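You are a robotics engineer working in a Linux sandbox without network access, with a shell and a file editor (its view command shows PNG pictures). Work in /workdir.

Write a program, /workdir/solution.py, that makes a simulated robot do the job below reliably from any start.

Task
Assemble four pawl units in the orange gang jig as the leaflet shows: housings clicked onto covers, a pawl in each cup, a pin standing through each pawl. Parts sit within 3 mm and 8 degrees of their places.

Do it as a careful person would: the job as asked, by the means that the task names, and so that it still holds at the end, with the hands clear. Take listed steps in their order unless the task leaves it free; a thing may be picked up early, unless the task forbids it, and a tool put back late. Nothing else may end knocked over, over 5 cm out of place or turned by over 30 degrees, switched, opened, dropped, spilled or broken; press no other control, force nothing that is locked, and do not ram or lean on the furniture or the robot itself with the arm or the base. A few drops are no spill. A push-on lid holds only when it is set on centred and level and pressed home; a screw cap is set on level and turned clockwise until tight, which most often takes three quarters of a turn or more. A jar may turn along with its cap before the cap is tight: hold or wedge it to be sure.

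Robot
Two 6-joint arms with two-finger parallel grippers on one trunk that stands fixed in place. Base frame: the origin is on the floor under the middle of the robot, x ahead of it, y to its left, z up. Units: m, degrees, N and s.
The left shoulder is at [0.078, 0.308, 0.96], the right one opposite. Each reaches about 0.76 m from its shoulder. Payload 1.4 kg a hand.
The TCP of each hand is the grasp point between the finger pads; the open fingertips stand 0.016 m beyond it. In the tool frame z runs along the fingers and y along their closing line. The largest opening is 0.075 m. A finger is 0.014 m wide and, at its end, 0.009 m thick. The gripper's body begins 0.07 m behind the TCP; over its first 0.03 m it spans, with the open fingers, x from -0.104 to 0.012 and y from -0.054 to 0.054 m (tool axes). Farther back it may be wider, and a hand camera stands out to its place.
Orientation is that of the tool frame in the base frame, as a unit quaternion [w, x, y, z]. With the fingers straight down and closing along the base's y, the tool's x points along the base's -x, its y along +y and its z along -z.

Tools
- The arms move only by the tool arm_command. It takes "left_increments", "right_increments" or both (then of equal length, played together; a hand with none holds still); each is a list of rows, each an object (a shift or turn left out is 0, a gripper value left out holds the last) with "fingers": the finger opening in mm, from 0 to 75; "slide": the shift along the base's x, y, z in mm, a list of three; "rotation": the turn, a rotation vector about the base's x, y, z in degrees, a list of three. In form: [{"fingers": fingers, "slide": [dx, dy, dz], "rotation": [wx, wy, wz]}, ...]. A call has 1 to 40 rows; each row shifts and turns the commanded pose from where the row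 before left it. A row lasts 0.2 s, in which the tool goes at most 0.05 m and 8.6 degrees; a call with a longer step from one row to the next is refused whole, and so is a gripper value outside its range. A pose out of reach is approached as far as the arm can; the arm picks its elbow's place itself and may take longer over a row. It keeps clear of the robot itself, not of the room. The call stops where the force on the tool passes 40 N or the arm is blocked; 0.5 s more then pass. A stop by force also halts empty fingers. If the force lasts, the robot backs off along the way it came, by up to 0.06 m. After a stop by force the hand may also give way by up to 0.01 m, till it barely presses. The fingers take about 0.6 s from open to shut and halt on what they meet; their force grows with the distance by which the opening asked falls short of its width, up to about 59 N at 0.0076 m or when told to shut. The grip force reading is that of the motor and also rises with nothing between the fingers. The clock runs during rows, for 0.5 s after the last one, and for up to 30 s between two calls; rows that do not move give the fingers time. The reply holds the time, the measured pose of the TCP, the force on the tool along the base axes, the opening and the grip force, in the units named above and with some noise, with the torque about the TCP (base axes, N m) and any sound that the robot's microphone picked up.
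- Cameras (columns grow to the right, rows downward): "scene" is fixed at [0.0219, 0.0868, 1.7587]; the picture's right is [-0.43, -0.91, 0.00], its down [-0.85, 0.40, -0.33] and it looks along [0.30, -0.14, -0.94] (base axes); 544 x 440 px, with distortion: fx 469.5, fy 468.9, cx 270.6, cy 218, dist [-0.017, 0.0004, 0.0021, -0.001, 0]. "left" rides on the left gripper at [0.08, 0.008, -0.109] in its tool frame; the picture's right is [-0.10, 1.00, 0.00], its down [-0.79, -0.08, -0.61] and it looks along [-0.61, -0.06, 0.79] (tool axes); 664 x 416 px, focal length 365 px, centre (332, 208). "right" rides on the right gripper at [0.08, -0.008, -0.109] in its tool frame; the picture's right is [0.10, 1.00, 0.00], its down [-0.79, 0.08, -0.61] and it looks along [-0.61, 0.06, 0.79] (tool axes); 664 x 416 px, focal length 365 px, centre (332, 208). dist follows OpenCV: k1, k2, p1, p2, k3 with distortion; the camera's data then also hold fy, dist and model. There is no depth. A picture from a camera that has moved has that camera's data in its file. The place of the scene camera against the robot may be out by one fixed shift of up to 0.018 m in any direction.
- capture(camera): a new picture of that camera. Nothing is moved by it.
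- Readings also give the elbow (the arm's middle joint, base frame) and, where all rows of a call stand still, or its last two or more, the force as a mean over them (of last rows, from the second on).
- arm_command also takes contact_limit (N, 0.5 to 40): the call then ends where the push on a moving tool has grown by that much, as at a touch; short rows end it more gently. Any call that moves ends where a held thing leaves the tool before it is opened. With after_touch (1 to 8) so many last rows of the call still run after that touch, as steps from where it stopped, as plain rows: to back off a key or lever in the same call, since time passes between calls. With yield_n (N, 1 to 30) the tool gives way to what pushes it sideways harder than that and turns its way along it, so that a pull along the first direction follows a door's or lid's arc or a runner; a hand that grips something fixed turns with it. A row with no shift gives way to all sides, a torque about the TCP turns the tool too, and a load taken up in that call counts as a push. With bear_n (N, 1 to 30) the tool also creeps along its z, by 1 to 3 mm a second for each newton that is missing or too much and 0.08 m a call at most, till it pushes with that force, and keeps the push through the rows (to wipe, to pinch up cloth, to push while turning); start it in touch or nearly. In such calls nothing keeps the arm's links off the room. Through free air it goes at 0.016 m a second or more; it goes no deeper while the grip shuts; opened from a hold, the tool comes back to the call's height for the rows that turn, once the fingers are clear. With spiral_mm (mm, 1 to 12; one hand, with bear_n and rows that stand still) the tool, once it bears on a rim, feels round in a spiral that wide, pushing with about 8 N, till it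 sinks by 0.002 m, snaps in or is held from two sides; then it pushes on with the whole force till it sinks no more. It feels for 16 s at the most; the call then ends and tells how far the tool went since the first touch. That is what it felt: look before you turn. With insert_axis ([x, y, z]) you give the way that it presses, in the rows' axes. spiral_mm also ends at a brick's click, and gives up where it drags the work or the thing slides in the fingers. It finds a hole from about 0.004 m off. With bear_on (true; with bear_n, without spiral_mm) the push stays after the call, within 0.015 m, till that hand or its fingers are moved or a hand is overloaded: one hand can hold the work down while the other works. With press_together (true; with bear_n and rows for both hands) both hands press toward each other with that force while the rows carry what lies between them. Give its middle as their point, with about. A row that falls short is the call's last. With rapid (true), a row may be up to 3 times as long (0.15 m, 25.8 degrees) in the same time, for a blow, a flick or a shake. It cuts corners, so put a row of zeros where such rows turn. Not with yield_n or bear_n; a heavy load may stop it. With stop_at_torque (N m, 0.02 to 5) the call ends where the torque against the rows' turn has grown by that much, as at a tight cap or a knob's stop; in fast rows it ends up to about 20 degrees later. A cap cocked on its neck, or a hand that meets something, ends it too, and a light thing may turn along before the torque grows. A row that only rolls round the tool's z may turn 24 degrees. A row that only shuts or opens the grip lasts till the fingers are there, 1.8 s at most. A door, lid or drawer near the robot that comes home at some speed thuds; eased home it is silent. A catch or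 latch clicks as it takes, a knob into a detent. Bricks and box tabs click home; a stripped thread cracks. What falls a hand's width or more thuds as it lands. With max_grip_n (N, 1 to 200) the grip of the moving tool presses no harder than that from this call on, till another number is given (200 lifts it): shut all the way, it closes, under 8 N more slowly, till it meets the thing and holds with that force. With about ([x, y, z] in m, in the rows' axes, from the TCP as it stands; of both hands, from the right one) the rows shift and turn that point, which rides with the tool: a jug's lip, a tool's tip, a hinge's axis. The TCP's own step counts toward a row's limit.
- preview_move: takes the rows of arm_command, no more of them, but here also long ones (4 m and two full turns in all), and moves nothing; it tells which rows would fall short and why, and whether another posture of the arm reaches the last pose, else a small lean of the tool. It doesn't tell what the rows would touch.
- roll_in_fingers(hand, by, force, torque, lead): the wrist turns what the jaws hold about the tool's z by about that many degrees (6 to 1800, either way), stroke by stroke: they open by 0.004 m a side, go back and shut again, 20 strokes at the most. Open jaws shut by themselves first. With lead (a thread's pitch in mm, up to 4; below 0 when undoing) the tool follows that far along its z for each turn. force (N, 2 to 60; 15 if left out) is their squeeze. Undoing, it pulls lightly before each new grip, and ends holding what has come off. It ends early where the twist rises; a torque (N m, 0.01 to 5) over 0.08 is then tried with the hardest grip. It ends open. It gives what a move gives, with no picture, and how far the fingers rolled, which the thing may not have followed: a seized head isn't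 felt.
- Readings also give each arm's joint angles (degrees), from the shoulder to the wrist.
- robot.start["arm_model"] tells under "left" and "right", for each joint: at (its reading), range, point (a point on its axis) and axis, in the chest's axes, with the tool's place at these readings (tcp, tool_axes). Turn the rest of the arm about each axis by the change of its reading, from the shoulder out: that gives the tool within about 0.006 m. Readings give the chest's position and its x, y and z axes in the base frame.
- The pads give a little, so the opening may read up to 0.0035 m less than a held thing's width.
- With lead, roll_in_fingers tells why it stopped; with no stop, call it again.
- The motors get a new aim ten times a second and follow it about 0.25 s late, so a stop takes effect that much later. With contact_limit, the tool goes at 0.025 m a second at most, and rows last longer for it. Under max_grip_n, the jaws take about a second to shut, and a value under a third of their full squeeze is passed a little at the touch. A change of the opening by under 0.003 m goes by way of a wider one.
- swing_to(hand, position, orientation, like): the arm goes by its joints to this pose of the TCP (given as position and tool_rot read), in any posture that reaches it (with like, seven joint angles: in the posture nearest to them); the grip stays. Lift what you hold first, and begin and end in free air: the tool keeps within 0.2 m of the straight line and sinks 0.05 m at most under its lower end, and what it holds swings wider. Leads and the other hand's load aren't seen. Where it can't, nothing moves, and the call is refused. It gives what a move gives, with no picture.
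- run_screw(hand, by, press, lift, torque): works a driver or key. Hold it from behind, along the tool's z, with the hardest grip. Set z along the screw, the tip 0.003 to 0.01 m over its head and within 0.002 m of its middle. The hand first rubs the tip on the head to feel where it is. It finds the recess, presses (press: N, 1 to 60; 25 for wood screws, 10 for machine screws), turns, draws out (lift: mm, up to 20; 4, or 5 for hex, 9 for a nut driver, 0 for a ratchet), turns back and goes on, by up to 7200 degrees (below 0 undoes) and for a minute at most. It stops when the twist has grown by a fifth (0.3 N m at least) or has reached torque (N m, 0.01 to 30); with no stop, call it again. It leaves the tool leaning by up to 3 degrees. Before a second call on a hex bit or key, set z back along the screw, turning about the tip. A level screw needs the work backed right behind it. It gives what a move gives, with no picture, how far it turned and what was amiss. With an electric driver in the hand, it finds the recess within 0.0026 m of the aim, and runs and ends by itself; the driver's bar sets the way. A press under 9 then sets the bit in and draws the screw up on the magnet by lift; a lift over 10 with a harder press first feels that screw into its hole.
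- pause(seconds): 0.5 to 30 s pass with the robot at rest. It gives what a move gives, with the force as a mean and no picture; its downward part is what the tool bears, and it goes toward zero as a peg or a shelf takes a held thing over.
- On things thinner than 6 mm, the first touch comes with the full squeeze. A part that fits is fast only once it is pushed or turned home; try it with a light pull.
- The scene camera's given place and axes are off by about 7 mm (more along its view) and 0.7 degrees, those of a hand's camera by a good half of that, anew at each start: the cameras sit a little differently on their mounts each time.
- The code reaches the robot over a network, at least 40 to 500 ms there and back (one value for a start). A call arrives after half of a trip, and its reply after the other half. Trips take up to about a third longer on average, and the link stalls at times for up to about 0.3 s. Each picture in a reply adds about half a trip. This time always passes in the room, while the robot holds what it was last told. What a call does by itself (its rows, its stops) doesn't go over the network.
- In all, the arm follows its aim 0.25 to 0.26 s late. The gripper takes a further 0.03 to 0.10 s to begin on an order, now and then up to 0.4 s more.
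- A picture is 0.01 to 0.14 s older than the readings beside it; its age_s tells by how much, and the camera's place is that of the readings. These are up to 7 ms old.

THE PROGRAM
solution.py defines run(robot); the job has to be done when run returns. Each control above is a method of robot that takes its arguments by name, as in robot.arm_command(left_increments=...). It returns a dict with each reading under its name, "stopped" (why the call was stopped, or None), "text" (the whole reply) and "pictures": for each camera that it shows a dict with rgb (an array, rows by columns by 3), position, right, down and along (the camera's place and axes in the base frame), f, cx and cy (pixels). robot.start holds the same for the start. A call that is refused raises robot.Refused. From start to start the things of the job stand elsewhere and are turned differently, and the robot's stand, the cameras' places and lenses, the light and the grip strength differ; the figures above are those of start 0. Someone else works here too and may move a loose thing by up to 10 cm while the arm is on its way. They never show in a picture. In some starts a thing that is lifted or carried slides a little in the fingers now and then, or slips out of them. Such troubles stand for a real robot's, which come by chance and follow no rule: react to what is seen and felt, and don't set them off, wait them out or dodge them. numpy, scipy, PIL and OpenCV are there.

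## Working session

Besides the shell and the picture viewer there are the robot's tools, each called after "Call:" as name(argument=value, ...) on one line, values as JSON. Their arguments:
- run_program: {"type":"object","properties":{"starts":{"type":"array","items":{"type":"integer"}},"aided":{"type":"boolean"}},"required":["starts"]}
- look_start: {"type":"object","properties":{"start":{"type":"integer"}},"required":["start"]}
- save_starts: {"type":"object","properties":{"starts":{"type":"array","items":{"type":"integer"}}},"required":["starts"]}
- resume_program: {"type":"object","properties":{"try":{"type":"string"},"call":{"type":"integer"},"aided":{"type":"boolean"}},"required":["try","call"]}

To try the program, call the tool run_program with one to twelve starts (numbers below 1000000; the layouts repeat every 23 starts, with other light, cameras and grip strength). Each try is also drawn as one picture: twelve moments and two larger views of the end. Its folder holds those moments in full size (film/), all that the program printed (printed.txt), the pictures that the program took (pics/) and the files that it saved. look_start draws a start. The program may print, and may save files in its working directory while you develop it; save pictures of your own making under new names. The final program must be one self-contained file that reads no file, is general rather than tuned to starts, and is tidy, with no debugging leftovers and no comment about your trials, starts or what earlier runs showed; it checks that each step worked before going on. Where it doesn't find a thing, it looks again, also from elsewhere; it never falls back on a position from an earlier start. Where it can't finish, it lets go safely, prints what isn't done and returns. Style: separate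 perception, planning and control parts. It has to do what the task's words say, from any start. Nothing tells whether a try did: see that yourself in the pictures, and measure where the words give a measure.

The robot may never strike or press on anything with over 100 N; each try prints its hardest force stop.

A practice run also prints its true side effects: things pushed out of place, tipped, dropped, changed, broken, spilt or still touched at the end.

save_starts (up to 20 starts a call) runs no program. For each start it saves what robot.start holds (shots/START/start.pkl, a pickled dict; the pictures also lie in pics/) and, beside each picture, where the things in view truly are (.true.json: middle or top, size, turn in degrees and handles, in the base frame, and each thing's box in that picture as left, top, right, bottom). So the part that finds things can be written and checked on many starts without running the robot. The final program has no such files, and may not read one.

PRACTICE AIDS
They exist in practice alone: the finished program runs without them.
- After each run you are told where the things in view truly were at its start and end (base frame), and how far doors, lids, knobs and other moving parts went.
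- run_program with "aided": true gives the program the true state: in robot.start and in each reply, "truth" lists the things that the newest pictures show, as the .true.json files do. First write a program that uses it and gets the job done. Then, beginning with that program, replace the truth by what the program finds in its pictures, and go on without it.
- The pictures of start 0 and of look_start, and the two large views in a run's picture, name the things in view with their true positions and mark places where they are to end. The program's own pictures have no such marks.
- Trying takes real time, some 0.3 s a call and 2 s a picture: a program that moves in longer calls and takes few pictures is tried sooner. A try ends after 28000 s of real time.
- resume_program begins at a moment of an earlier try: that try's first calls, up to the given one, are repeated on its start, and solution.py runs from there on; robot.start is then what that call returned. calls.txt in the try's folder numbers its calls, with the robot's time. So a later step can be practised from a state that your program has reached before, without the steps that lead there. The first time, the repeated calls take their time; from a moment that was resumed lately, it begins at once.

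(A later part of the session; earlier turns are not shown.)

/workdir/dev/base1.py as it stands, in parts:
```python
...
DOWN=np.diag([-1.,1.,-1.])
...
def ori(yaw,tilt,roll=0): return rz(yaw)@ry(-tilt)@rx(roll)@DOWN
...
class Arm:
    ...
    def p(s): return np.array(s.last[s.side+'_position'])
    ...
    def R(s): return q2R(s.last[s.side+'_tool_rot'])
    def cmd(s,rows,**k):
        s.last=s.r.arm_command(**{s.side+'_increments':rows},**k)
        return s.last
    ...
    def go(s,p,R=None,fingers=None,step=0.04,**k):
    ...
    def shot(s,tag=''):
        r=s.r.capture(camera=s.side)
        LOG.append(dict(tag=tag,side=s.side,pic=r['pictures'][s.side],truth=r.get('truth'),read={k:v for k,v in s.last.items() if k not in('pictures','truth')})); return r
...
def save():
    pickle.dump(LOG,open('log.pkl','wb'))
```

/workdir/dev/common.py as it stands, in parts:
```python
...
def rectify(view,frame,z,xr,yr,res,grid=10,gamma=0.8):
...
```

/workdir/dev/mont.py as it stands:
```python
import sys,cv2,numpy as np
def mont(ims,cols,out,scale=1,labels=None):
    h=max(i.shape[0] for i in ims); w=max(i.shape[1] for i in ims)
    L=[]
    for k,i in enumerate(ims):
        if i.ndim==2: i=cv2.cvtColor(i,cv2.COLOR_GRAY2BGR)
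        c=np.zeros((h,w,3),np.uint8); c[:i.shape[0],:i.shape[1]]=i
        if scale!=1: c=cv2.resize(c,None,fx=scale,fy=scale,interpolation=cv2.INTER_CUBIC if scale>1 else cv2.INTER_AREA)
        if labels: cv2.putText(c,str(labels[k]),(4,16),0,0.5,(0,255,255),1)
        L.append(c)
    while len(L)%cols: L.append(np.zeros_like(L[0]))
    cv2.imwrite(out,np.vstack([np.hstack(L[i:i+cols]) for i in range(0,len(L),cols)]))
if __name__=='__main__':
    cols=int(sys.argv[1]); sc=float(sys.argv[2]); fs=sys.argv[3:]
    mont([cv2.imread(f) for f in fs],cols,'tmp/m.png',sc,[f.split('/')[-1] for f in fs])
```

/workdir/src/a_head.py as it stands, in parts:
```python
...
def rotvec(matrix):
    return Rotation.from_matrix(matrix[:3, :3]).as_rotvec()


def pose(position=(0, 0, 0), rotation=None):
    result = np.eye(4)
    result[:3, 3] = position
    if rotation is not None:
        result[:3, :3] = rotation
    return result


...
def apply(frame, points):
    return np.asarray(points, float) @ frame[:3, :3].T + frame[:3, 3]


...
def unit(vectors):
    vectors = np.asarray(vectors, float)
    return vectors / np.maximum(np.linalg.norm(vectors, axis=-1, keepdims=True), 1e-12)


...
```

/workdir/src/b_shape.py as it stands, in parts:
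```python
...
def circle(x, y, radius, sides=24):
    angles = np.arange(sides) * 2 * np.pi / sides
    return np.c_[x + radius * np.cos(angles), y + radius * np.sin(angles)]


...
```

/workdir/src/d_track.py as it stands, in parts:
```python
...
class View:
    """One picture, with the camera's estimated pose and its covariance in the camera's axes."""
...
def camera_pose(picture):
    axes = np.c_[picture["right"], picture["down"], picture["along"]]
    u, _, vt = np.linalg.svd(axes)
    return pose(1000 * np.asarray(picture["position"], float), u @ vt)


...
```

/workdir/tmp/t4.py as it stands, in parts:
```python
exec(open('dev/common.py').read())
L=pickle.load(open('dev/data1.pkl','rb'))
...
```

View /workdir/tmp/m.png

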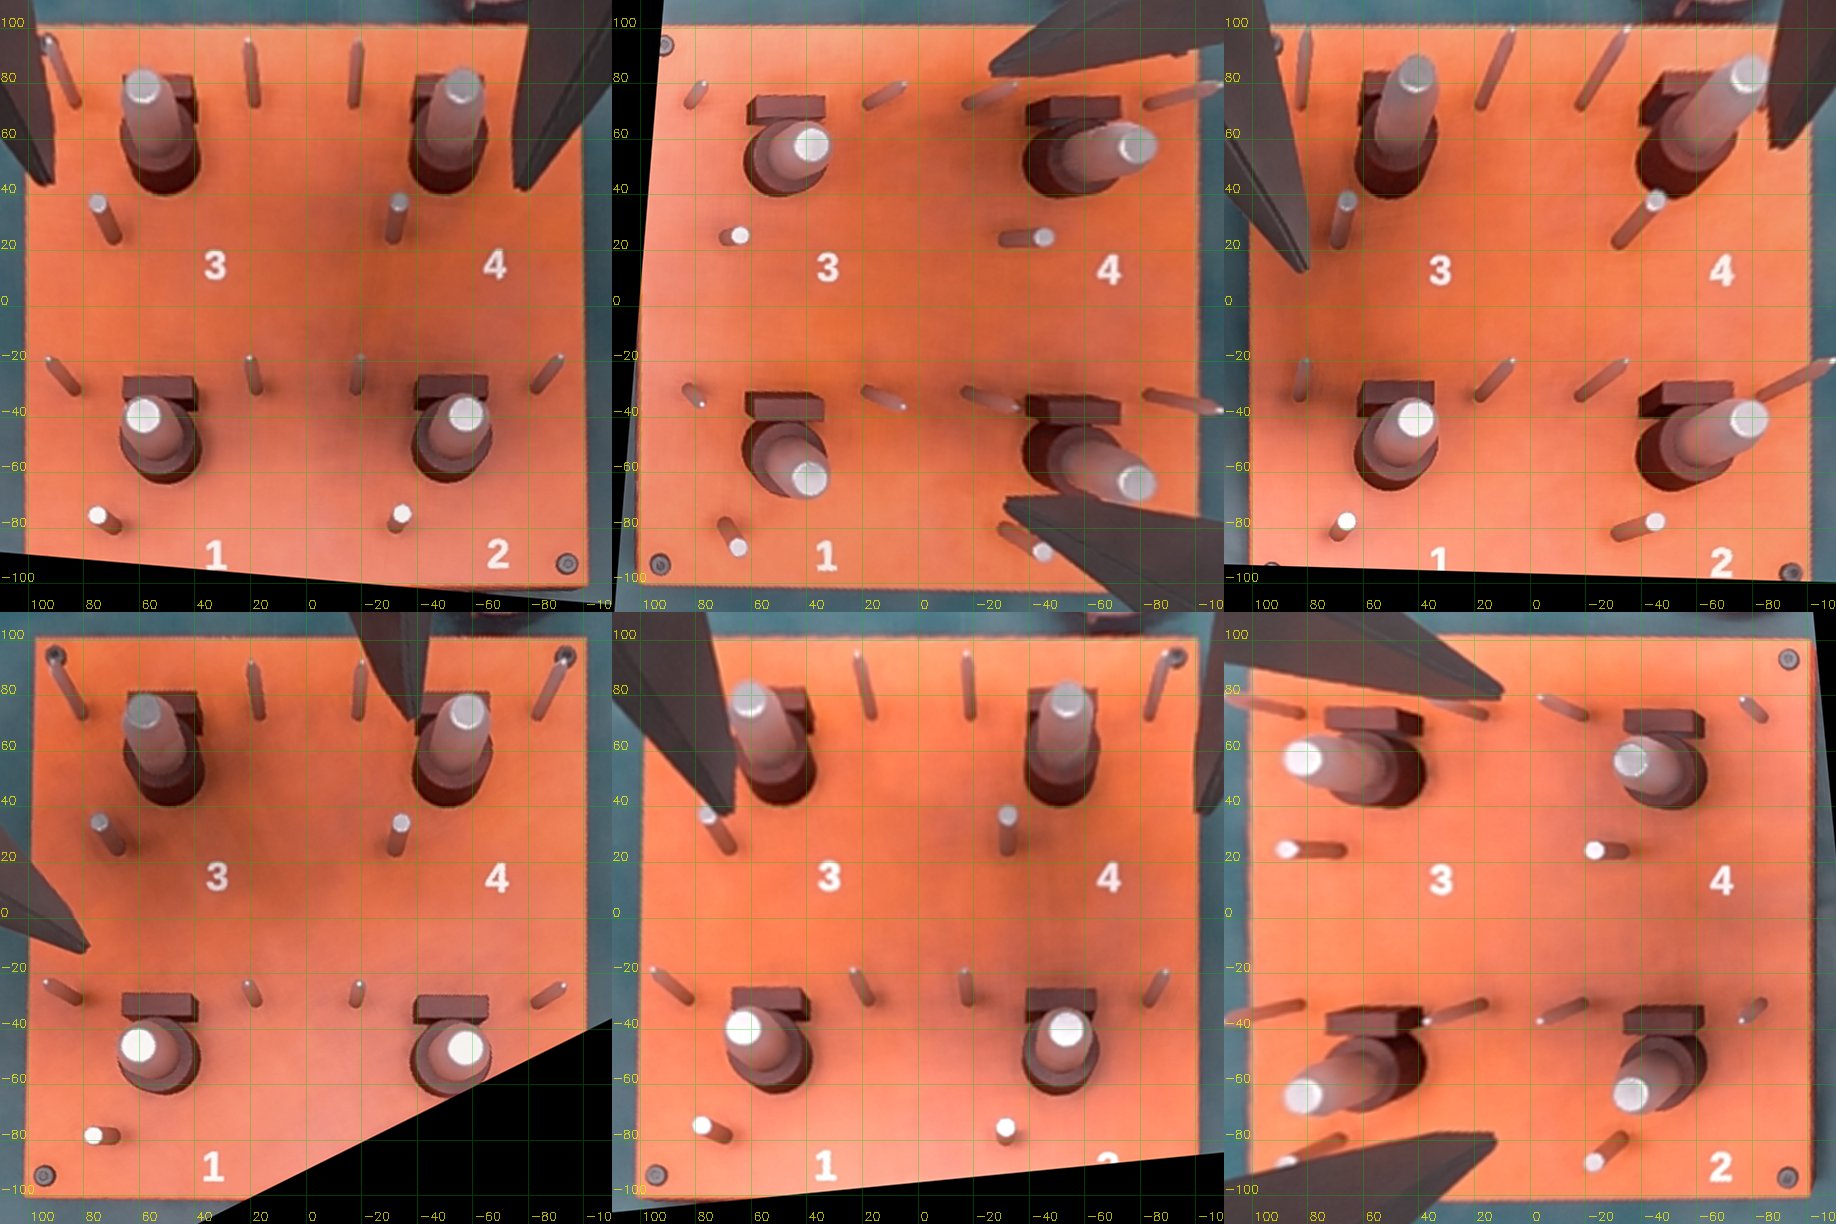

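```bash
cd /workdir; cat > dev/e3.py <<'E'
def steps(A,name,seq,shots=False,hold=1,**k):
    p0=A.p.copy(); c=np.zeros(3); print('--',name)
    for d in seq:
        A.cmd([{'slide':list(map(float,d))}]+[{}]*hold,**k); c+=d
        print('   cmd',c,'got',np.round((A.p-p0)*1000,1),'F',A.last[A.side+'_wrist_force'],'t',A.last['time'])
        if shots: A.shot('step '+name)
    A.cp=A.cp+c/1000
def run(robot):
    L=Arm(robot,'left'); R=Arm(robot,'right')
    L.go([0.33,0.3,0.93],DOWN); R.go([0.33,-0.25,0.93],DOWN)
    L.go([0.33,0.07,0.83],DOWN)
    for w in [75,60,45,30,15,8,0]:
        L.cmd([{'fingers':w},{}]); L.shot('finger')
    steps(L,'zero',[(0,0,0)]*2)
    steps(L,'x',[(1,0,0)]*6+[(-1,0,0)]*8,True)
    steps(L,'y',[(0,1,0)]*5+[(0,-1,0)]*7,True)
    steps(L,'z',[(0,0,1)]*6+[(0,0,-1)]*9,False)
    L.go([0.33,0.04,0.86],DOWN,fingers=20)
    R.go([0.33,-0.13,0.90],ori(90,20)); R.go([0.33,-0.06,0.87],ori(90,35)); R.shot('side'); L.shot('side')
    L.go([0.33,0.04,0.86],ori(-60,0)); R.shot('side'); L.shot('side')
    L.go([0.33,0.04,0.86],ori(-90,0)); R.shot('side'); L.shot('side')
    R.go([0.33,-0.2,0.93],ori(45,0))
    L.go([0.345,0.06,0.80],DOWN,fingers=0); L.shot('pretouch')
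    r=L.cmd([{'slide':[0,0,-4]}]*12,contact_limit=6); print(r['text']); L.shot('touch')
    steps(L,'press',[(0,0,-2)]*4); L.shot('touch')
    steps(L,'up',[(0,0,3)]*5); L.shot('touch')
    L.go([0.345,0.06,0.83],DOWN); L.go([0.33,0.35,0.93],DOWN)
    R.go([0.33,0.0,0.84],ori(40,0))
    for w in [75,45,15,0]:
        R.cmd([{'fingers':w},{}]); R.shot('finger')
    save()
E
cat dev/kin.py dev/base1.py dev/e3.py > solution.py
```

```text
(no output)
```

Call:
run_program(starts=[11])

```text
start 11: the program ran to its end; ended at 106 s after 124 calls; force stops 0; side effects: none; picture: runs/006_start11/film.png
truly, at the start (base frame, m): small cover middle [0.386, -0.346, 0.75], turned -46.0 degrees; hub pawl middle [0.495, 0.354, 0.761], turned -90.0 degrees; pivot pin middle [0.495, -0.084, 0.76], turned -90.0 degrees; small cover middle [0.337, -0.211, 0.75], turned -147.0 degrees; hub pawl middle [0.488, 0.324, 0.756], turned 118.0 degrees; pivot pin middle [0.495, -0.128, 0.76], turned -90.0 degrees; small cover middle [0.494, -0.012, 0.75], turned -112.0 degrees; hub pawl middle [0.497, 0.268, 0.761], turned -10.0 degrees; pivot pin middle [0.495, -0.172, 0.76], turned -90.0 degrees; small cover middle [0.386, -0.092, 0.75], turned 16.0 degrees; hub pawl middle [0.497, 0.225, 0.761], turned 30.0 degrees; pivot pin middle [0.495, -0.216, 0.76], turned -90.0 degrees; small housing middle [0.272, 0.23, 0.757], turned -3.0 degrees; small housing middle [0.381, 0.422, 0.757], turned 152.0 degrees; small housing middle [0.419, 0.229, 0.757], turned 90.0 degrees; small housing middle [0.612, 0.436, 0.757], turned 67.0 degrees
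truly, at the end (base frame, m): small cover middle [0.386, -0.346, 0.75], turned -46.0 degrees; hub pawl middle [0.495, 0.354, 0.761], turned -90.0 degrees; pivot pin middle [0.495, -0.084, 0.76], turned -90.0 degrees; small cover middle [0.337, -0.211, 0.75], turned -147.0 degrees; hub pawl middle [0.488, 0.324, 0.756], turned 118.0 degrees; pivot pin middle [0.495, -0.128, 0.76], turned -90.0 degrees; small cover middle [0.494, -0.012, 0.75], turned -112.0 degrees; hub pawl middle [0.497, 0.268, 0.761], turned -10.0 degrees; small cover middle [0.386, -0.092, 0.75], turned 16.0 degrees; hub pawl middle [0.497, 0.225, 0.761], turned 30.0 degrees; small housing middle [0.272, 0.23, 0.757], turned -3.0 degrees; small housing middle [0.381, 0.422, 0.757], turned 152.0 degrees; small housing middle [0.419, 0.229, 0.757], turned 90.0 degrees; small housing middle [0.612, 0.436, 0.757], turned 67.0 degrees; leaflet middle [0.687, 0.112, 0.873], turned -99.0 degrees
 0.0, -0.02]
left_width: 0.0001
left_grasp_force: 44.2
left_joint angles: [37.2, 39.1, 0.0, 93.2, 47.1, 89.7, 35.2]
left_elbow: [0.2081, 0.1896, 1.1662]
right_position: [0.3297, -0.1985, 0.9282]
right_tool_rot: [0.001, -0.385, 0.923, 0.002]
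right_wrist_force: [-1.8, -0.3, 0.2]
right_wrist_torque: [0.05, -0.01, -0.01]
right_width: 0.0748
right_grasp_force: 0.0
right_joint angles: [23.7, 13.3, 0.0, 101.5, 65.1, 89.7, -21.7]
right_elbow: [0.1339, -0.2703, 1.2184]
left joints allow a turn about the tool's z of: [160.0, -80.0]
chest position: [-0.0, 0.0, 0.96]
chest axes: [[1.0, 0.0, 0.0], [0.0, 1.0, 0.0], [0.0, 0.0, 1.0]]
time: 83.6
left_position: [0.3421, 0.0525, 0.7755]
left_tool_rot: [0.0, 0.016, 1.0, -0.005]
left_wrist_force: [-0.2, -0.2, -0.2]
left_wrist_torque: [0.0, 0.02, 0.02]
left_width: 0.0001
left_grasp_force: 44.5
left_joint angles: [37.1, 42.4, 0.0, 94.8, 42.4, 89.5, 35.4]
left_elbow: [0.2162, 0.1803, 1.1548]
right_position: [0.3298, -0.1981, 0.9282]
right_tool_rot: [0.002, -0.386, 0.922, 0.003]
right_wrist_force: [0.3, 0.7, -0.1]
right_wrist_torque: [-0.01, 0.0, -0.03]
right_width: 0.0748
right_grasp_force: 0.2
right_joint angles: [23.7, 13.2, 0.0, 101.5, 65.0, 89.7, -21.7]
right_elbow: [0.1339, -0.2703, 1.2184]
left joints allow a turn about the tool's z of: [160.0, -80.0]
chest position: [-0.0, 0.0, 0.96]
chest axes: [[1.0, 0.0, 0.0], [0.0, 1.0, 0.0], [0.0, 0.0, 1.0]]
stopped in row 9 (left hand): the force on the tool changed by as much as was asked; the commanded pose now lies on the row's line, as far along as the tool got
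-- press
   cmd [ 0.  0. -2.] got [ 0.5 -0.2 -0.5] F [0.2, -0.7, 0.4] t 85.0
   cmd [ 0.  0. -4.] got [ 0.5 -0.7 -0.9] F [-0.7, 0.0, 1.8] t 86.1
   cmd [ 0.  0. -6.] got [ 0.8 -0.7 -1. ] F [1.5, -0.6, 3.3] t 87.1
   cmd [ 0.  0. -8.] got [ 0.9 -0.5 -1.3] F [-1.3, 1.0, 4.5] t 88.2
-- up
   cmd [0. 0. 3.] got [-0.2  0.2  0.4] F [0.1, 0.9, 1.5] t 89.4
   cmd [0. 0. 6.] got [-0.3  0.2  0.8] F [0.3, -1.4, 0.6] t 90.5
   cmd [0. 0. 9.] got [-0.8  0.1  0.9] F [0.6, 0.2, 0.2] t 91.6
   cmd [ 0.  0. 12.] got [-1.8  0.9  1.4] F [0.2, -0.3, 0.4] t 92.6
   cmd [ 0.  0. 15.] got [-3.   1.2  3.2] F [-3.2, 2.0, -0.7] t 93.7
left cmd [0.345 0.06  0.83 ] err mm [-0.3  0.4 -0.6] rot [-0.46  0.23 -0.11] F [0.0, 0.2, -1.4] t 95.2 None
left cmd [0.33 0.35 0.93] err mm [0.  0.8 0.9] rot [-0.11  0.34  0.34] F [-0.5, -0.4, -0.3] t 97.7 None
right cmd [0.33 0.   0.84] err mm [-0.6  0.7 -0.5] rot [ 0.7  -0.23  0.49] F [-1.6, -1.9, 0.2] t 99.7 None
```

```bash
cd /workdir; D=$(ls -d runs/* | tail -1); cp $D/log.pkl dev/data2.pkl; grep -vE "^(right_|chest|left_(elb|joint|tool))" $D/printed.txt | head -100; python3 - <<'E'
import sys; sys.path.insert(0,'dev')
from mont import *; import pickle
L=pickle.load(open('dev/data2.pkl','rb'))
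I=[0,3,6]+[i for i,l in enumerate(L) if l['tag'] in('side',) and l['side']=='right']+[i for i,l in enumerate(L) if l['tag'] in('touch',)][:1]+[len(L)-3,len(L)-1]
mont([(255*(L[i]['pic']['rgb'][:,:,::-1]/255)**0.7).astype(np.uint8) for i in I],3,'tmp/m.png',0.95,I)
E
```

```text
left cmd [0.33 0.3  0.93] err mm [0.7 2.9 2.2] rot [ 0.23 -0.34  0.11] F [1.7, -0.4, 1.5] t 1.8 None
right cmd [ 0.33 -0.25  0.93] err mm [-0.1  1.7  0.6] rot [-0.34 -0.46 -0.11] F [-0.3, 0.6, 0.9] t 3.6 None
left cmd [0.33 0.07 0.83] err mm [-2.7  0.4  2.4] rot [-0.34  0.23 -0.11] F [-1.0, 1.2, -0.6] t 5.9 None
-- zero
   cmd [0. 0. 0.] got [0. 0. 0.] F [-0.7, 0.0, 0.5] t 16.8
   cmd [0. 0. 0.] got [-0.1  0.  -0.1] F [0.1, 1.0, -0.2] t 17.8
-- x
   cmd [1. 0. 0.] got [0.1 0.3 0. ] F [-1.1, 0.8, -0.1] t 18.8
   cmd [2. 0. 0.] got [0.5 0.  0.2] F [-1.3, 1.6, 0.0] t 20.1
   cmd [3. 0. 0.] got [ 2.7 -0.8 -0.1] F [-0.9, 1.0, -1.2] t 21.4
   cmd [4. 0. 0.] got [ 3.2 -1.2 -0.3] F [-1.5, 1.1, -0.7] t 22.8
   cmd [5. 0. 0.] got [ 4.6 -1.4 -0.8] F [-1.3, 1.6, 0.1] t 24.1
   cmd [6. 0. 0.] got [ 5.4 -0.6 -0.9] F [-1.6, 0.6, -1.5] t 25.3
   cmd [5. 0. 0.] got [ 5.5 -0.7 -0.8] F [-0.3, -0.1, 1.1] t 26.6
   cmd [4. 0. 0.] got [ 5.1 -1.4 -0.8] F [-0.7, 0.2, -0.2] t 27.9
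   cmd [3. 0. 0.] got [ 4.4 -0.8 -1.4] F [-0.1, -0.3, -0.1] t 29.2
   cmd [2. 0. 0.] got [ 1.9  0.1 -2.5] F [1.3, -0.2, -0.7] t 30.6
   cmd [1. 0. 0.] got [ 1.8  0.1 -2.5] F [0.9, -0.5, -0.2] t 31.9
   cmd [0. 0. 0.] got [-0.1  0.9 -2.3] F [0.9, -0.6, 0.4] t 33.2
   cmd [-1.  0.  0.] got [-1.1  0.6 -2.7] F [1.1, 0.4, 0.4] t 34.5
   cmd [-2.  0.  0.] got [-1.7  0.7 -2.9] F [1.0, 0.3, -0.5] t 35.8
-- y
   cmd [0. 1. 0.] got [-0.5  0.5  0.3] F [1.1, -2.0, -0.9] t 37.1
   cmd [0. 2. 0.] got [-0.9  1.  -0.2] F [0.9, -1.1, 0.6] t 38.4
   cmd [0. 3. 0.] got [-0.3  1.5  0.7] F [1.8, -0.1, -0.1] t 39.7
   cmd [0. 4. 0.] got [-1.   2.4  0.3] F [1.4, -1.0, -0.3] t 41.0
   cmd [0. 5. 0.] got [-1.   2.7  0.9] F [1.6, -0.8, -0.2] t 42.2
   cmd [0. 4. 0.] got [-1.1  2.7  1. ] F [0.6, -0.5, -0.7] t 43.5
   cmd [0. 3. 0.] got [-1.3  2.4  0.9] F [-1.1, 0.7, -0.8] t 44.8
   cmd [0. 2. 0.] got [-1.3  2.   0.7] F [0.0, 0.4, -1.2] t 46.1
   cmd [0. 1. 0.] got [-0.7  1.2  1.2] F [-0.7, 0.8, -0.3] t 47.4
   cmd [0. 0. 0.] got [ 0.8 -0.4  2.3] F [-1.1, 0.9, 0.1] t 48.7
   cmd [ 0. -1.  0.] got [ 1.5 -1.7  2.2] F [-1.5, 0.4, -0.3] t 50.2
   cmd [ 0. -2.  0.] got [ 1.2 -2.2  2.2] F [-1.2, 0.3, 0.2] t 51.5
-- z
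   cmd [0. 0. 1.] got [-0.2 -0.5  0.6] F [-1.0, 1.5, -0.5] t 52.8
   cmd [0. 0. 2.] got [-0.3 -0.5  0.9] F [-1.2, 0.9, -0.4] t 53.8
   cmd [0. 0. 3.] got [-0.6  0.1  1.2] F [-2.5, 2.7, -0.4] t 54.9
   cmd [0. 0. 4.] got [-0.4 -0.1  2.2] F [-1.2, 0.4, -0.6] t 56.0
   cmd [0. 0. 5.] got [-1.   0.   2.5] F [-0.4, 1.1, -1.0] t 57.0
   cmd [0. 0. 6.] got [-1.5  0.4  2.7] F [-0.8, 0.6, -0.3] t 58.1
   cmd [0. 0. 5.] got [-1.4  0.3  2.7] F [1.0, -0.2, -0.4] t 59.1
   cmd [0. 0. 4.] got [-1.4  0.2  2.6] F [1.5, -0.3, -0.4] t 60.2
   cmd [0. 0. 3.] got [-1.1  0.4  2.5] F [0.4, 0.9, -0.4] t 61.2
   cmd [0. 0. 2.] got [-0.6 -0.2  2.3] F [0.0, 0.3, 1.3] t 62.2
   cmd [0. 0. 1.] got [-0.5 -0.6  2. ] F [-0.1, 0.1, -0.2] t 63.3
   cmd [0. 0. 0.] got [-0.4 -0.8  1.1] F [-0.9, 0.3, -0.6] t 64.5
   cmd [ 0.  0. -1.] got [-0.1 -0.8  0.6] F [0.2, -0.5, 0.0] t 65.5
   cmd [ 0.  0. -2.] got [-0.4 -0.3 -0.3] F [0.7, 0.0, 0.0] t 66.6
   cmd [ 0.  0. -3.] got [-0.6 -0.5 -0.4] F [0.2, 0.3, 0.4] t 67.6
left cmd [0.33 0.04 0.86] err mm [-0.3  1.7  1.7] rot [-0.46 -0.34 -0.11] F [-2.1, 2.3, 0.3] t 68.9 None
right cmd [ 0.33 -0.13  0.9 ] err mm [ 0.7 -1.1  1.2] rot [-0.29 -0.25 -0.46] F [-2.4, -1.9, -0.7] t 72.1 None
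right cmd [ 0.33 -0.06  0.87] err mm [2.2 0.1 4.2] rot [-0.1  -0.59 -0.27] F [-1.7, -1.6, 0.0] t 73.4 None
left cmd [0.33 0.04 0.86] err mm [4.  6.8 0.4] rot [ 0.33 -0.6  42.51] F [0.4, 3.0, -0.4] t 75.1 None
left cmd [0.33 0.04 0.86] err mm [4.  6.7 0.4] rot [ 0.26 -0.78 72.51] F [-1.1, 3.6, -0.9] t 76.5 None
right cmd [ 0.33 -0.2   0.93] err mm [-0.3  1.5 -1.8] rot [ 0.26 -0.02  0.28] F [-1.6, -1.0, -0.4] t 79.4 None
left cmd [0.345 0.06  0.8  ] err mm [-2.  -7.5  3.8] rot [-0.57 -0.34 -1.95] F [0.1, -0.5, 0.3] t 80.9 None
time: 80.9
left_position: [0.343, 0.0525, 0.8038]
left_wrist_force: [0.1, -0.5, 0.3]
left_wrist_torque: [-0.01, 0.0, -0.02]
left_width: 0.0001
left_grasp_force: 44.2
left joints allow a turn about the tool's z of: [160.0, -80.0]
time: 83.6
left_position: [0.3421, 0.0525, 0.7755]
left_wrist_force: [-0.2, -0.2, -0.2]
left_wrist_torque: [0.0, 0.02, 0.02]
left_width: 0.0001
left_grasp_force: 44.5
left joints allow a turn about the tool's z of: [160.0, -80.0]
stopped in row 9 (left hand): the force on the tool changed by as much as was asked; the commanded pose now lies on the row's line, as far along as the tool got
-- press
   cmd [ 0.  0. -2.] got [ 0.5 -0.2 -0.5] F [0.2, -0.7, 0.4] t 85.0
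   cmd [ 0.  0. -4.] got [ 0.5 -0.7 -0.9] F [-0.7, 0.0, 1.8] t 86.1
   cmd [ 0.  0. -6.] got [ 0.8 -0.7 -1. ] F [1.5, -0.6, 3.3] t 87.1
   cmd [ 0.  0. -8.] got [ 0.9 -0.5 -1.3] F [-1.3, 1.0, 4.5] t 88.2
-- up
   cmd [0. 0. 3.] got [-0.2  0.2  0.4] F [0.1, 0.9, 1.5] t 89.4
   cmd [0. 0. 6.] got [-0.3  0.2  0.8] F [0.3, -1.4, 0.6] t 90.5
   cmd [0. 0. 9.] got [-0.8  0.1  0.9] F [0.6, 0.2, 0.2] t 91.6
   cmd [ 0.  0. 12.] got [-1.8  0.9  1.4] F [0.2, -0.3, 0.4] t 92.6
   cmd [ 0.  0. 15.] got [-3.   1.2  3.2] F [-3.2, 2.0, -0.7] t 93.7
left cmd [0.345 0.06  0.83 ] err mm [-0.3  0.4 -0.6] rot [-0.46  0.23 -0.11] F [0.0, 0.2, -1.4] t 95.2 None
left cmd [0.33 0.35 0.93] err mm [0.  0.8 0.9] rot [-0.11  0.34  0.34] F [-0.5, -0.4, -0.3] t 97.7 None
right cmd [0.33 0.   0.84] err mm [-0.6  0.7 -0.5] rot [ 0.7  -0.23  0.49] F [-1.6, -1.9, 0.2] t 99.7 None
```

View /workdir/tmp/m.png

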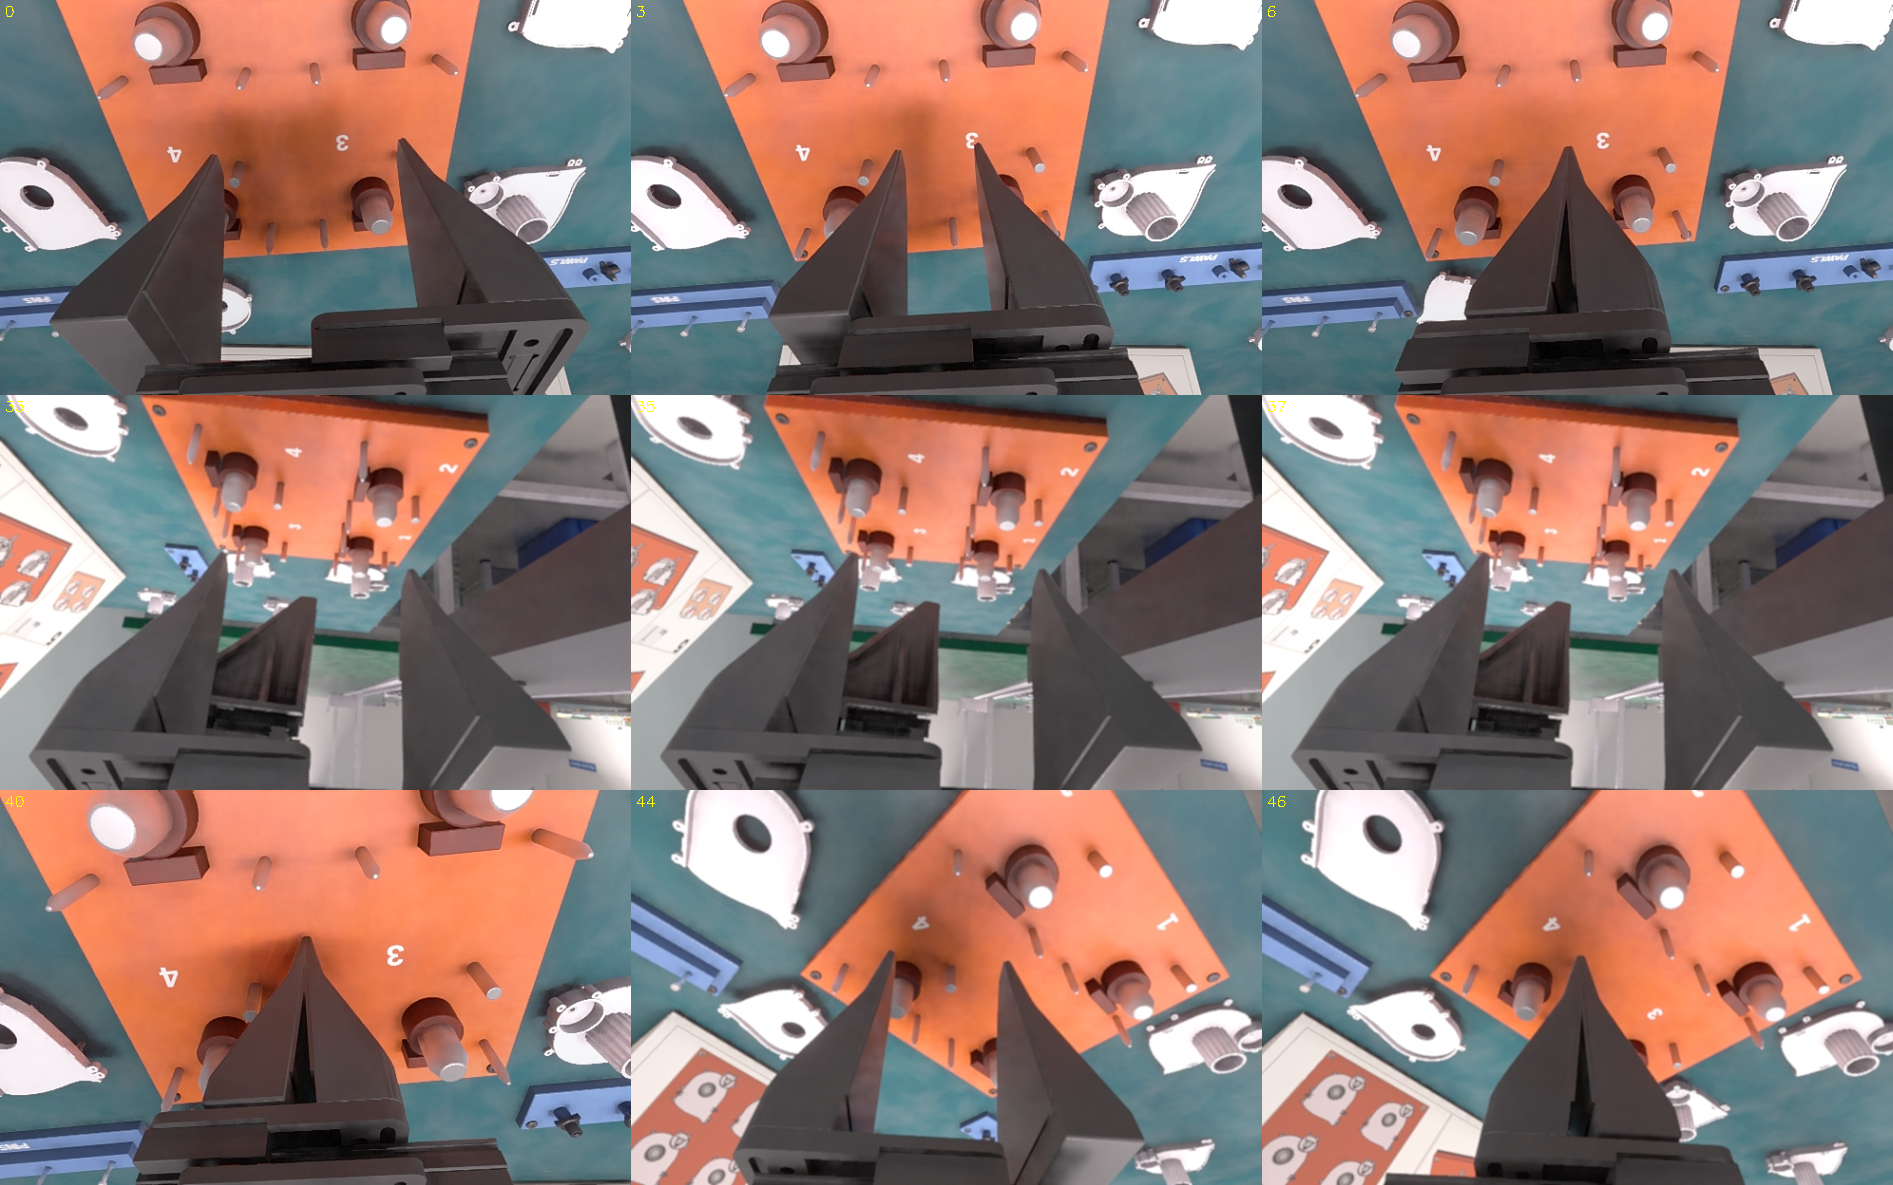

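```bash
cd /workdir; cat > tmp/t5.py <<'E'
exec(open('dev/common.py').read())
L=pickle.load(open('dev/data2.pkl','rb'))
def tool(l):
    r=l['read']; s=l['side']; q=r[s+'_tool_rot']
    return pose(1000*np.array(r[s+'_position']),Rotation.from_quat([q[1],q[2],q[3],q[0]]).as_matrix())
M=inv(tool(L[0]))@camera_pose(L[0]['pic']); print(M)
ims=[]
for i in (0,3,6):
    im=(255*(L[i]['pic']['rgb'][:,:,::-1]/255)**0.6).astype(np.uint8)
    x0={0:40,3:130,6:190}[i]
    im=cv2.resize(im[130:400,x0:x0+270],None,fx=2.3,fy=2.3,interpolation=cv2.INTER_CUBIC)
    for u in range(0,270,20):
        cv2.putText(im,str(u+x0),(int(u*2.3),12),0,0.35,(0,255,255),1); cv2.putText(im,str(u+130),(0,int(u*2.3)+4),0,0.35,(0,255,255),1)
        for v in range(0,270,20): cv2.circle(im,(int(u*2.3+.6),int(v*2.3+.6)),1,(0,255,0),-1)
    ims.append(im); print(L[i]['read']['left_width'])
# side view rectified onto the left hand's y=+10 plane
v=View(L[33]['pic']); T=tool(L[34])
F=T@pose((0,-12,0),np.array([[0,1,0],[0,0,-1],[-1,0,0.]]))
ims.append(rectify(v,F,0,(-30,90),(-80,40),0.195,10,0.5))
for i,x0 in((3,255),(6,275)):
    ims.append(cv2.resize((255*(L[i]['pic']['rgb'][140:230,x0:x0+90,::-1]/255)**0.6).astype(np.uint8),None,fx=6.9,fy=6.9,interpolation=cv2.INTER_CUBIC))
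mont(ims,3,'tmp/m.png')
E
python3 tmp/t5.py
```

```text
[[  -0.1    -0.79   -0.61   80.16]
 [   1.     -0.08   -0.06    7.98]
 [  -0.     -0.61    0.79 -110.13]
 [   0.      0.      0.      1.  ]]
0.075
0.0301
0.0
```

View /workdir/tmp/m.png

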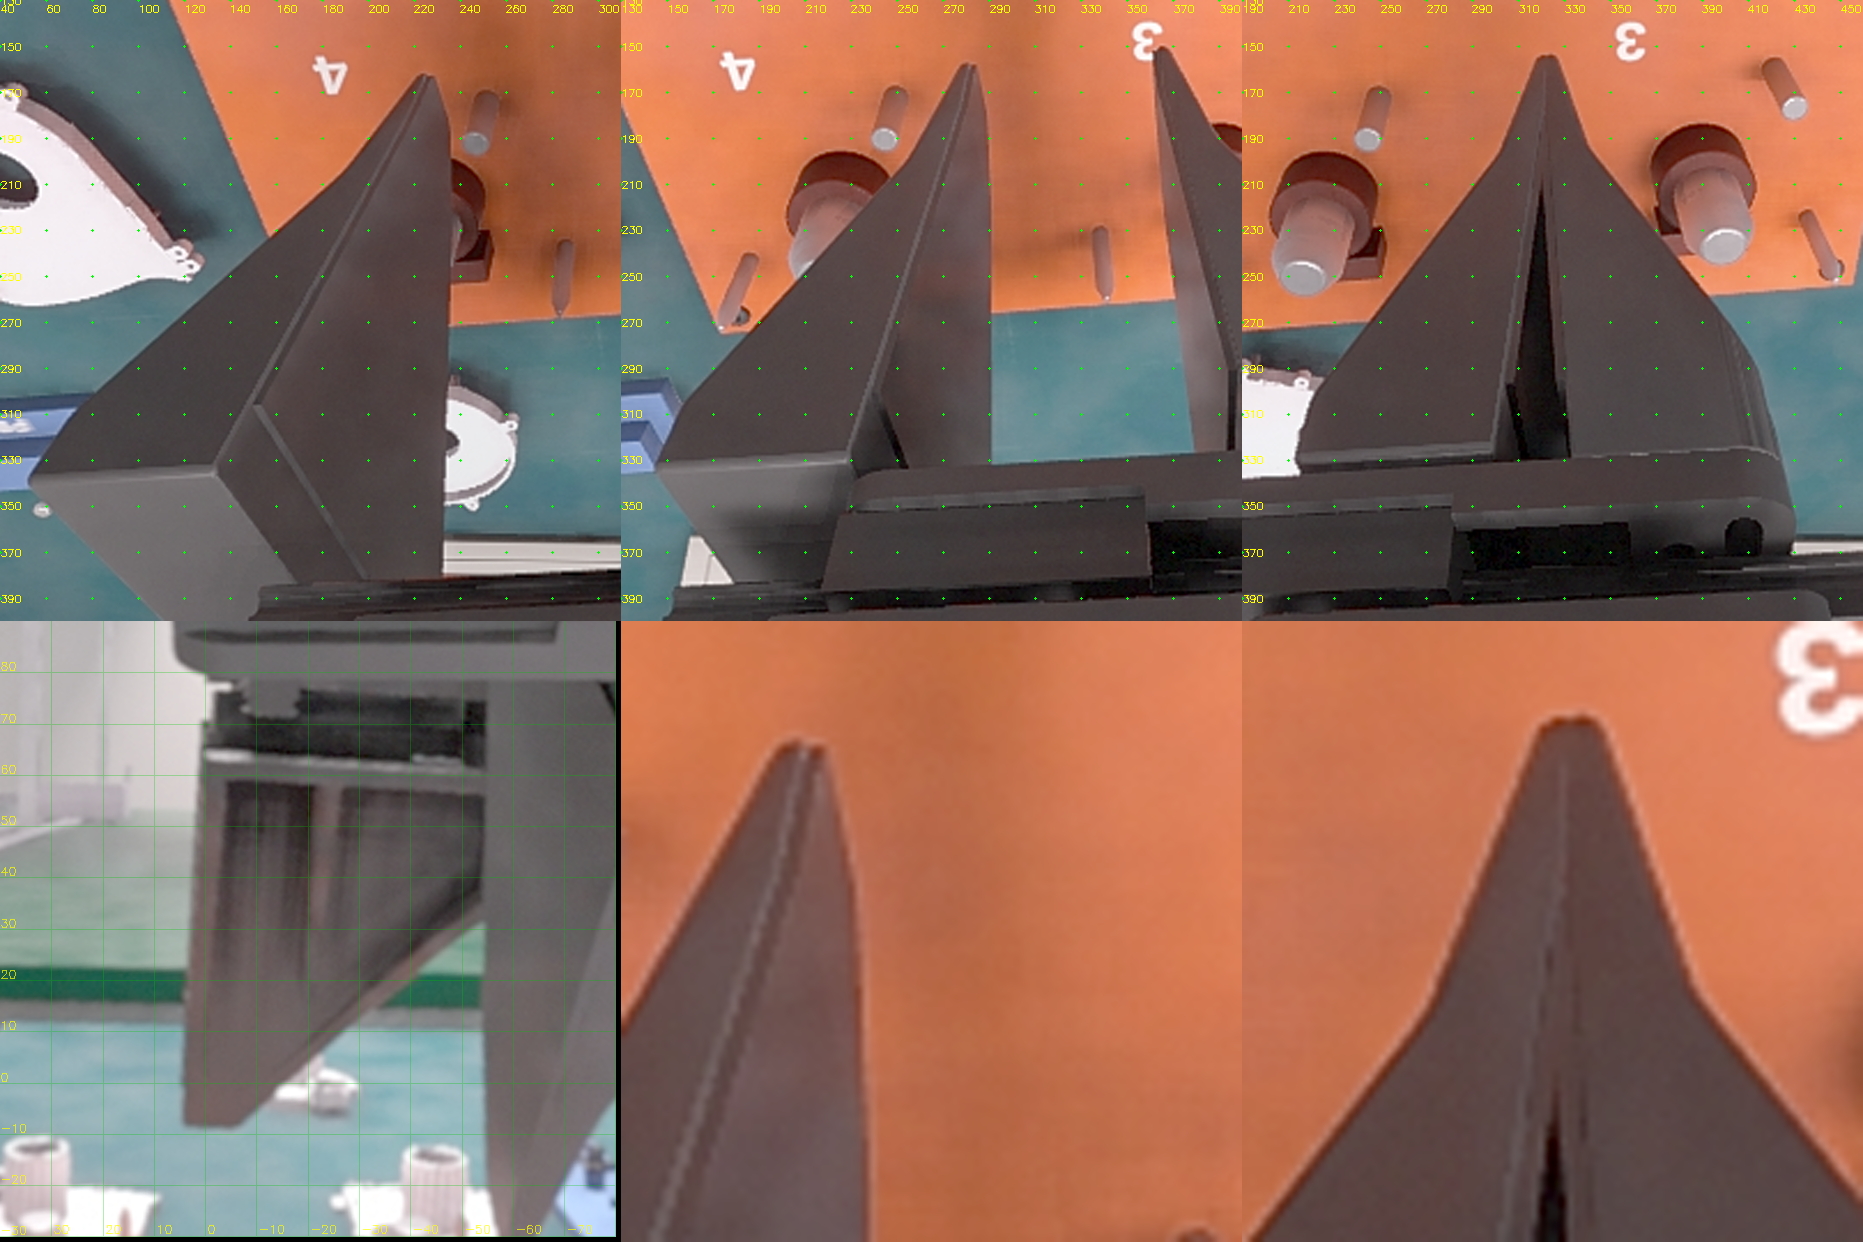

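```bash
cd /workdir; cat >> dev/common.py <<'E'
def tool(l):
    r=l['read']; s=l['side']; q=r[s+'_tool_rot']
    return pose(1000*np.array(r[s+'_position']),Rotation.from_quat([q[1],q[2],q[3],q[0]]).as_matrix())
def mount(l): return inv(tool(l))@camera_pose(l['pic'])
def triang(obs):
    A=np.zeros((3,3));b=np.zeros(3)
    for F,uv in obs:
        d=F[:3,:3]@unit([(uv[0]-331.5)/364.9,(uv[1]-207.5)/364.9,1]); P=np.eye(3)-np.outer(d,d); A+=P; b+=P@F[:3,3]
    X=np.linalg.solve(A,b)
    r=[np.linalg.norm((lambda c:c[:2]/c[2]*364.9+(331.5,207.5))(apply(inv(F),X))-uv) for F,uv in obs]
    return X,np.array(r)
E
cat > tmp/t6.py <<'E'
exec(open('dev/common.py').read())
L=pickle.load(open('dev/data2.pkl','rb')); M=mount(L[0])
for n,uv in dict(tip=[(225,162),(281,157),(320.5,154.3)],k1=[(189,207),(255,200),(303,195)],k2=[(67,311),(156,305),(219,303)],ob=[(52,338.5),(146,332.5),(213,329)],ib=[(134,335),(228,329),(298,324)],bk=[(235,182),(288.5,176)],pad=[(152,305),(241,302),(305,297)]).items():
    print(n,triang([(pose((0,w/2,0))@M,u) for w,u in zip((75,30.1,0),uv)]))
for s in range(0,25,2):
    d=pickle.load(open(f'shots/{s}/start.pkl','rb'))
    print(s,*[ (mount(dict(read=d,side=c,pic=d['pictures'][c]))[:3,3],rotvec(mount(dict(read=d,side=c,pic=d['pictures'][c]))@inv(M))/DEG) for c in('left','right')])
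E
python3 tmp/t6.py
```

```text
tip (array([11.32, -3.09, 13.42]), array([0.28, 0.58, 0.55]))
k1 (array([ 12.91,  -7.88, -15.88]), array([1.6 , 1.16, 1.45]))
k2 (array([ 13.15, -25.2 , -55.93]), array([0.66, 0.99, 1.29]))
ob (array([ 12.44, -25.1 , -62.73]), array([0.45, 0.91, 0.49]))
ib (array([ 11.59,  -6.4 , -62.38]), array([1.09, 2.08, 1.33]))
bk (array([ 0.73, -2.36, 15.74]), array([0.75, 0.75]))
pad (array([ 11.55,  -5.18, -54.77]), array([1.65, 1.66, 0.64]))
0 (array([  80.05,    7.74, -109.96]), array([-0.02,  0.08, -0.07])) (array([  79.79,   -7.59, -109.31]), array([  0.08,   0.16, -11.31]))
2 (array([  80.14,    7.92, -110.19]), array([-0.07, -0.12,  0.05])) (array([  80.4 ,   -8.16, -109.13]), array([ -0.08,  -0.1 , -11.13]))
4 (array([  79.85,    7.86, -109.96]), array([ 0.1 , -0.  ,  0.04])) (array([  79.98,   -7.58, -109.08]), array([  0.09,   0.05, -11.09]))
6 (array([  79.87,    8.1 , -109.96]), array([-0.04, -0.03, -0.02])) (array([  79.8 ,   -7.73, -109.07]), array([  0.08,  -0.08, -11.27]))
8 (array([  80.39,    8.06, -110.14]), array([ 0.07, -0.04,  0.09])) (array([  79.85,   -7.59, -109.28]), array([  0.08,   0.03, -11.2 ]))
10 (array([  80.05,    7.76, -110.16]), array([0.13, 0.04, 0.05])) (array([  80.4 ,   -7.54, -109.25]), array([  0.11,  -0.02, -11.15]))
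12 (array([  80.22,    8.04, -109.82]), array([-0.08, -0.04,  0.02])) (array([  80.13,   -7.87, -109.2 ]), array([ -0.04,   0.11, -11.15]))
14 (array([  79.93,    7.9 , -110.37]), array([ 0.16, -0.06, -0.17])) (array([  79.65,   -7.65, -109.23]), array([  0.17,   0.01, -11.36]))
16 (array([  80.07,    7.96, -110.2 ]), array([0.12, 0.23, 0.01])) (array([  80.2 ,   -7.38, -109.21]), array([  0.09,   0.15, -11.14]))
18 (array([  80.7 ,    7.94, -110.  ]), array([ 0.14, -0.01,  0.06])) (array([  79.9 ,   -7.86, -109.04]), array([  0.14,   0.03, -11.14]))
20 (array([  79.91,    7.86, -109.98]), array([0.17, 0.19, 0.02])) (array([  80.2 ,   -7.69, -109.01]), array([  0.14,   0.11, -11.17]))
22 (array([  79.93,    7.78, -109.8 ]), array([ 0.16, -0.03,  0.05])) (array([  80.14,   -7.66, -109.31]), array([  0.19,   0.06, -11.13]))
24 (array([  80.25,    8.22, -110.11]), array([ 0.14, -0.04, -0.05])) (array([  79.98,   -7.78, -109.08]), array([  0.12,  -0.05, -11.19]))
```

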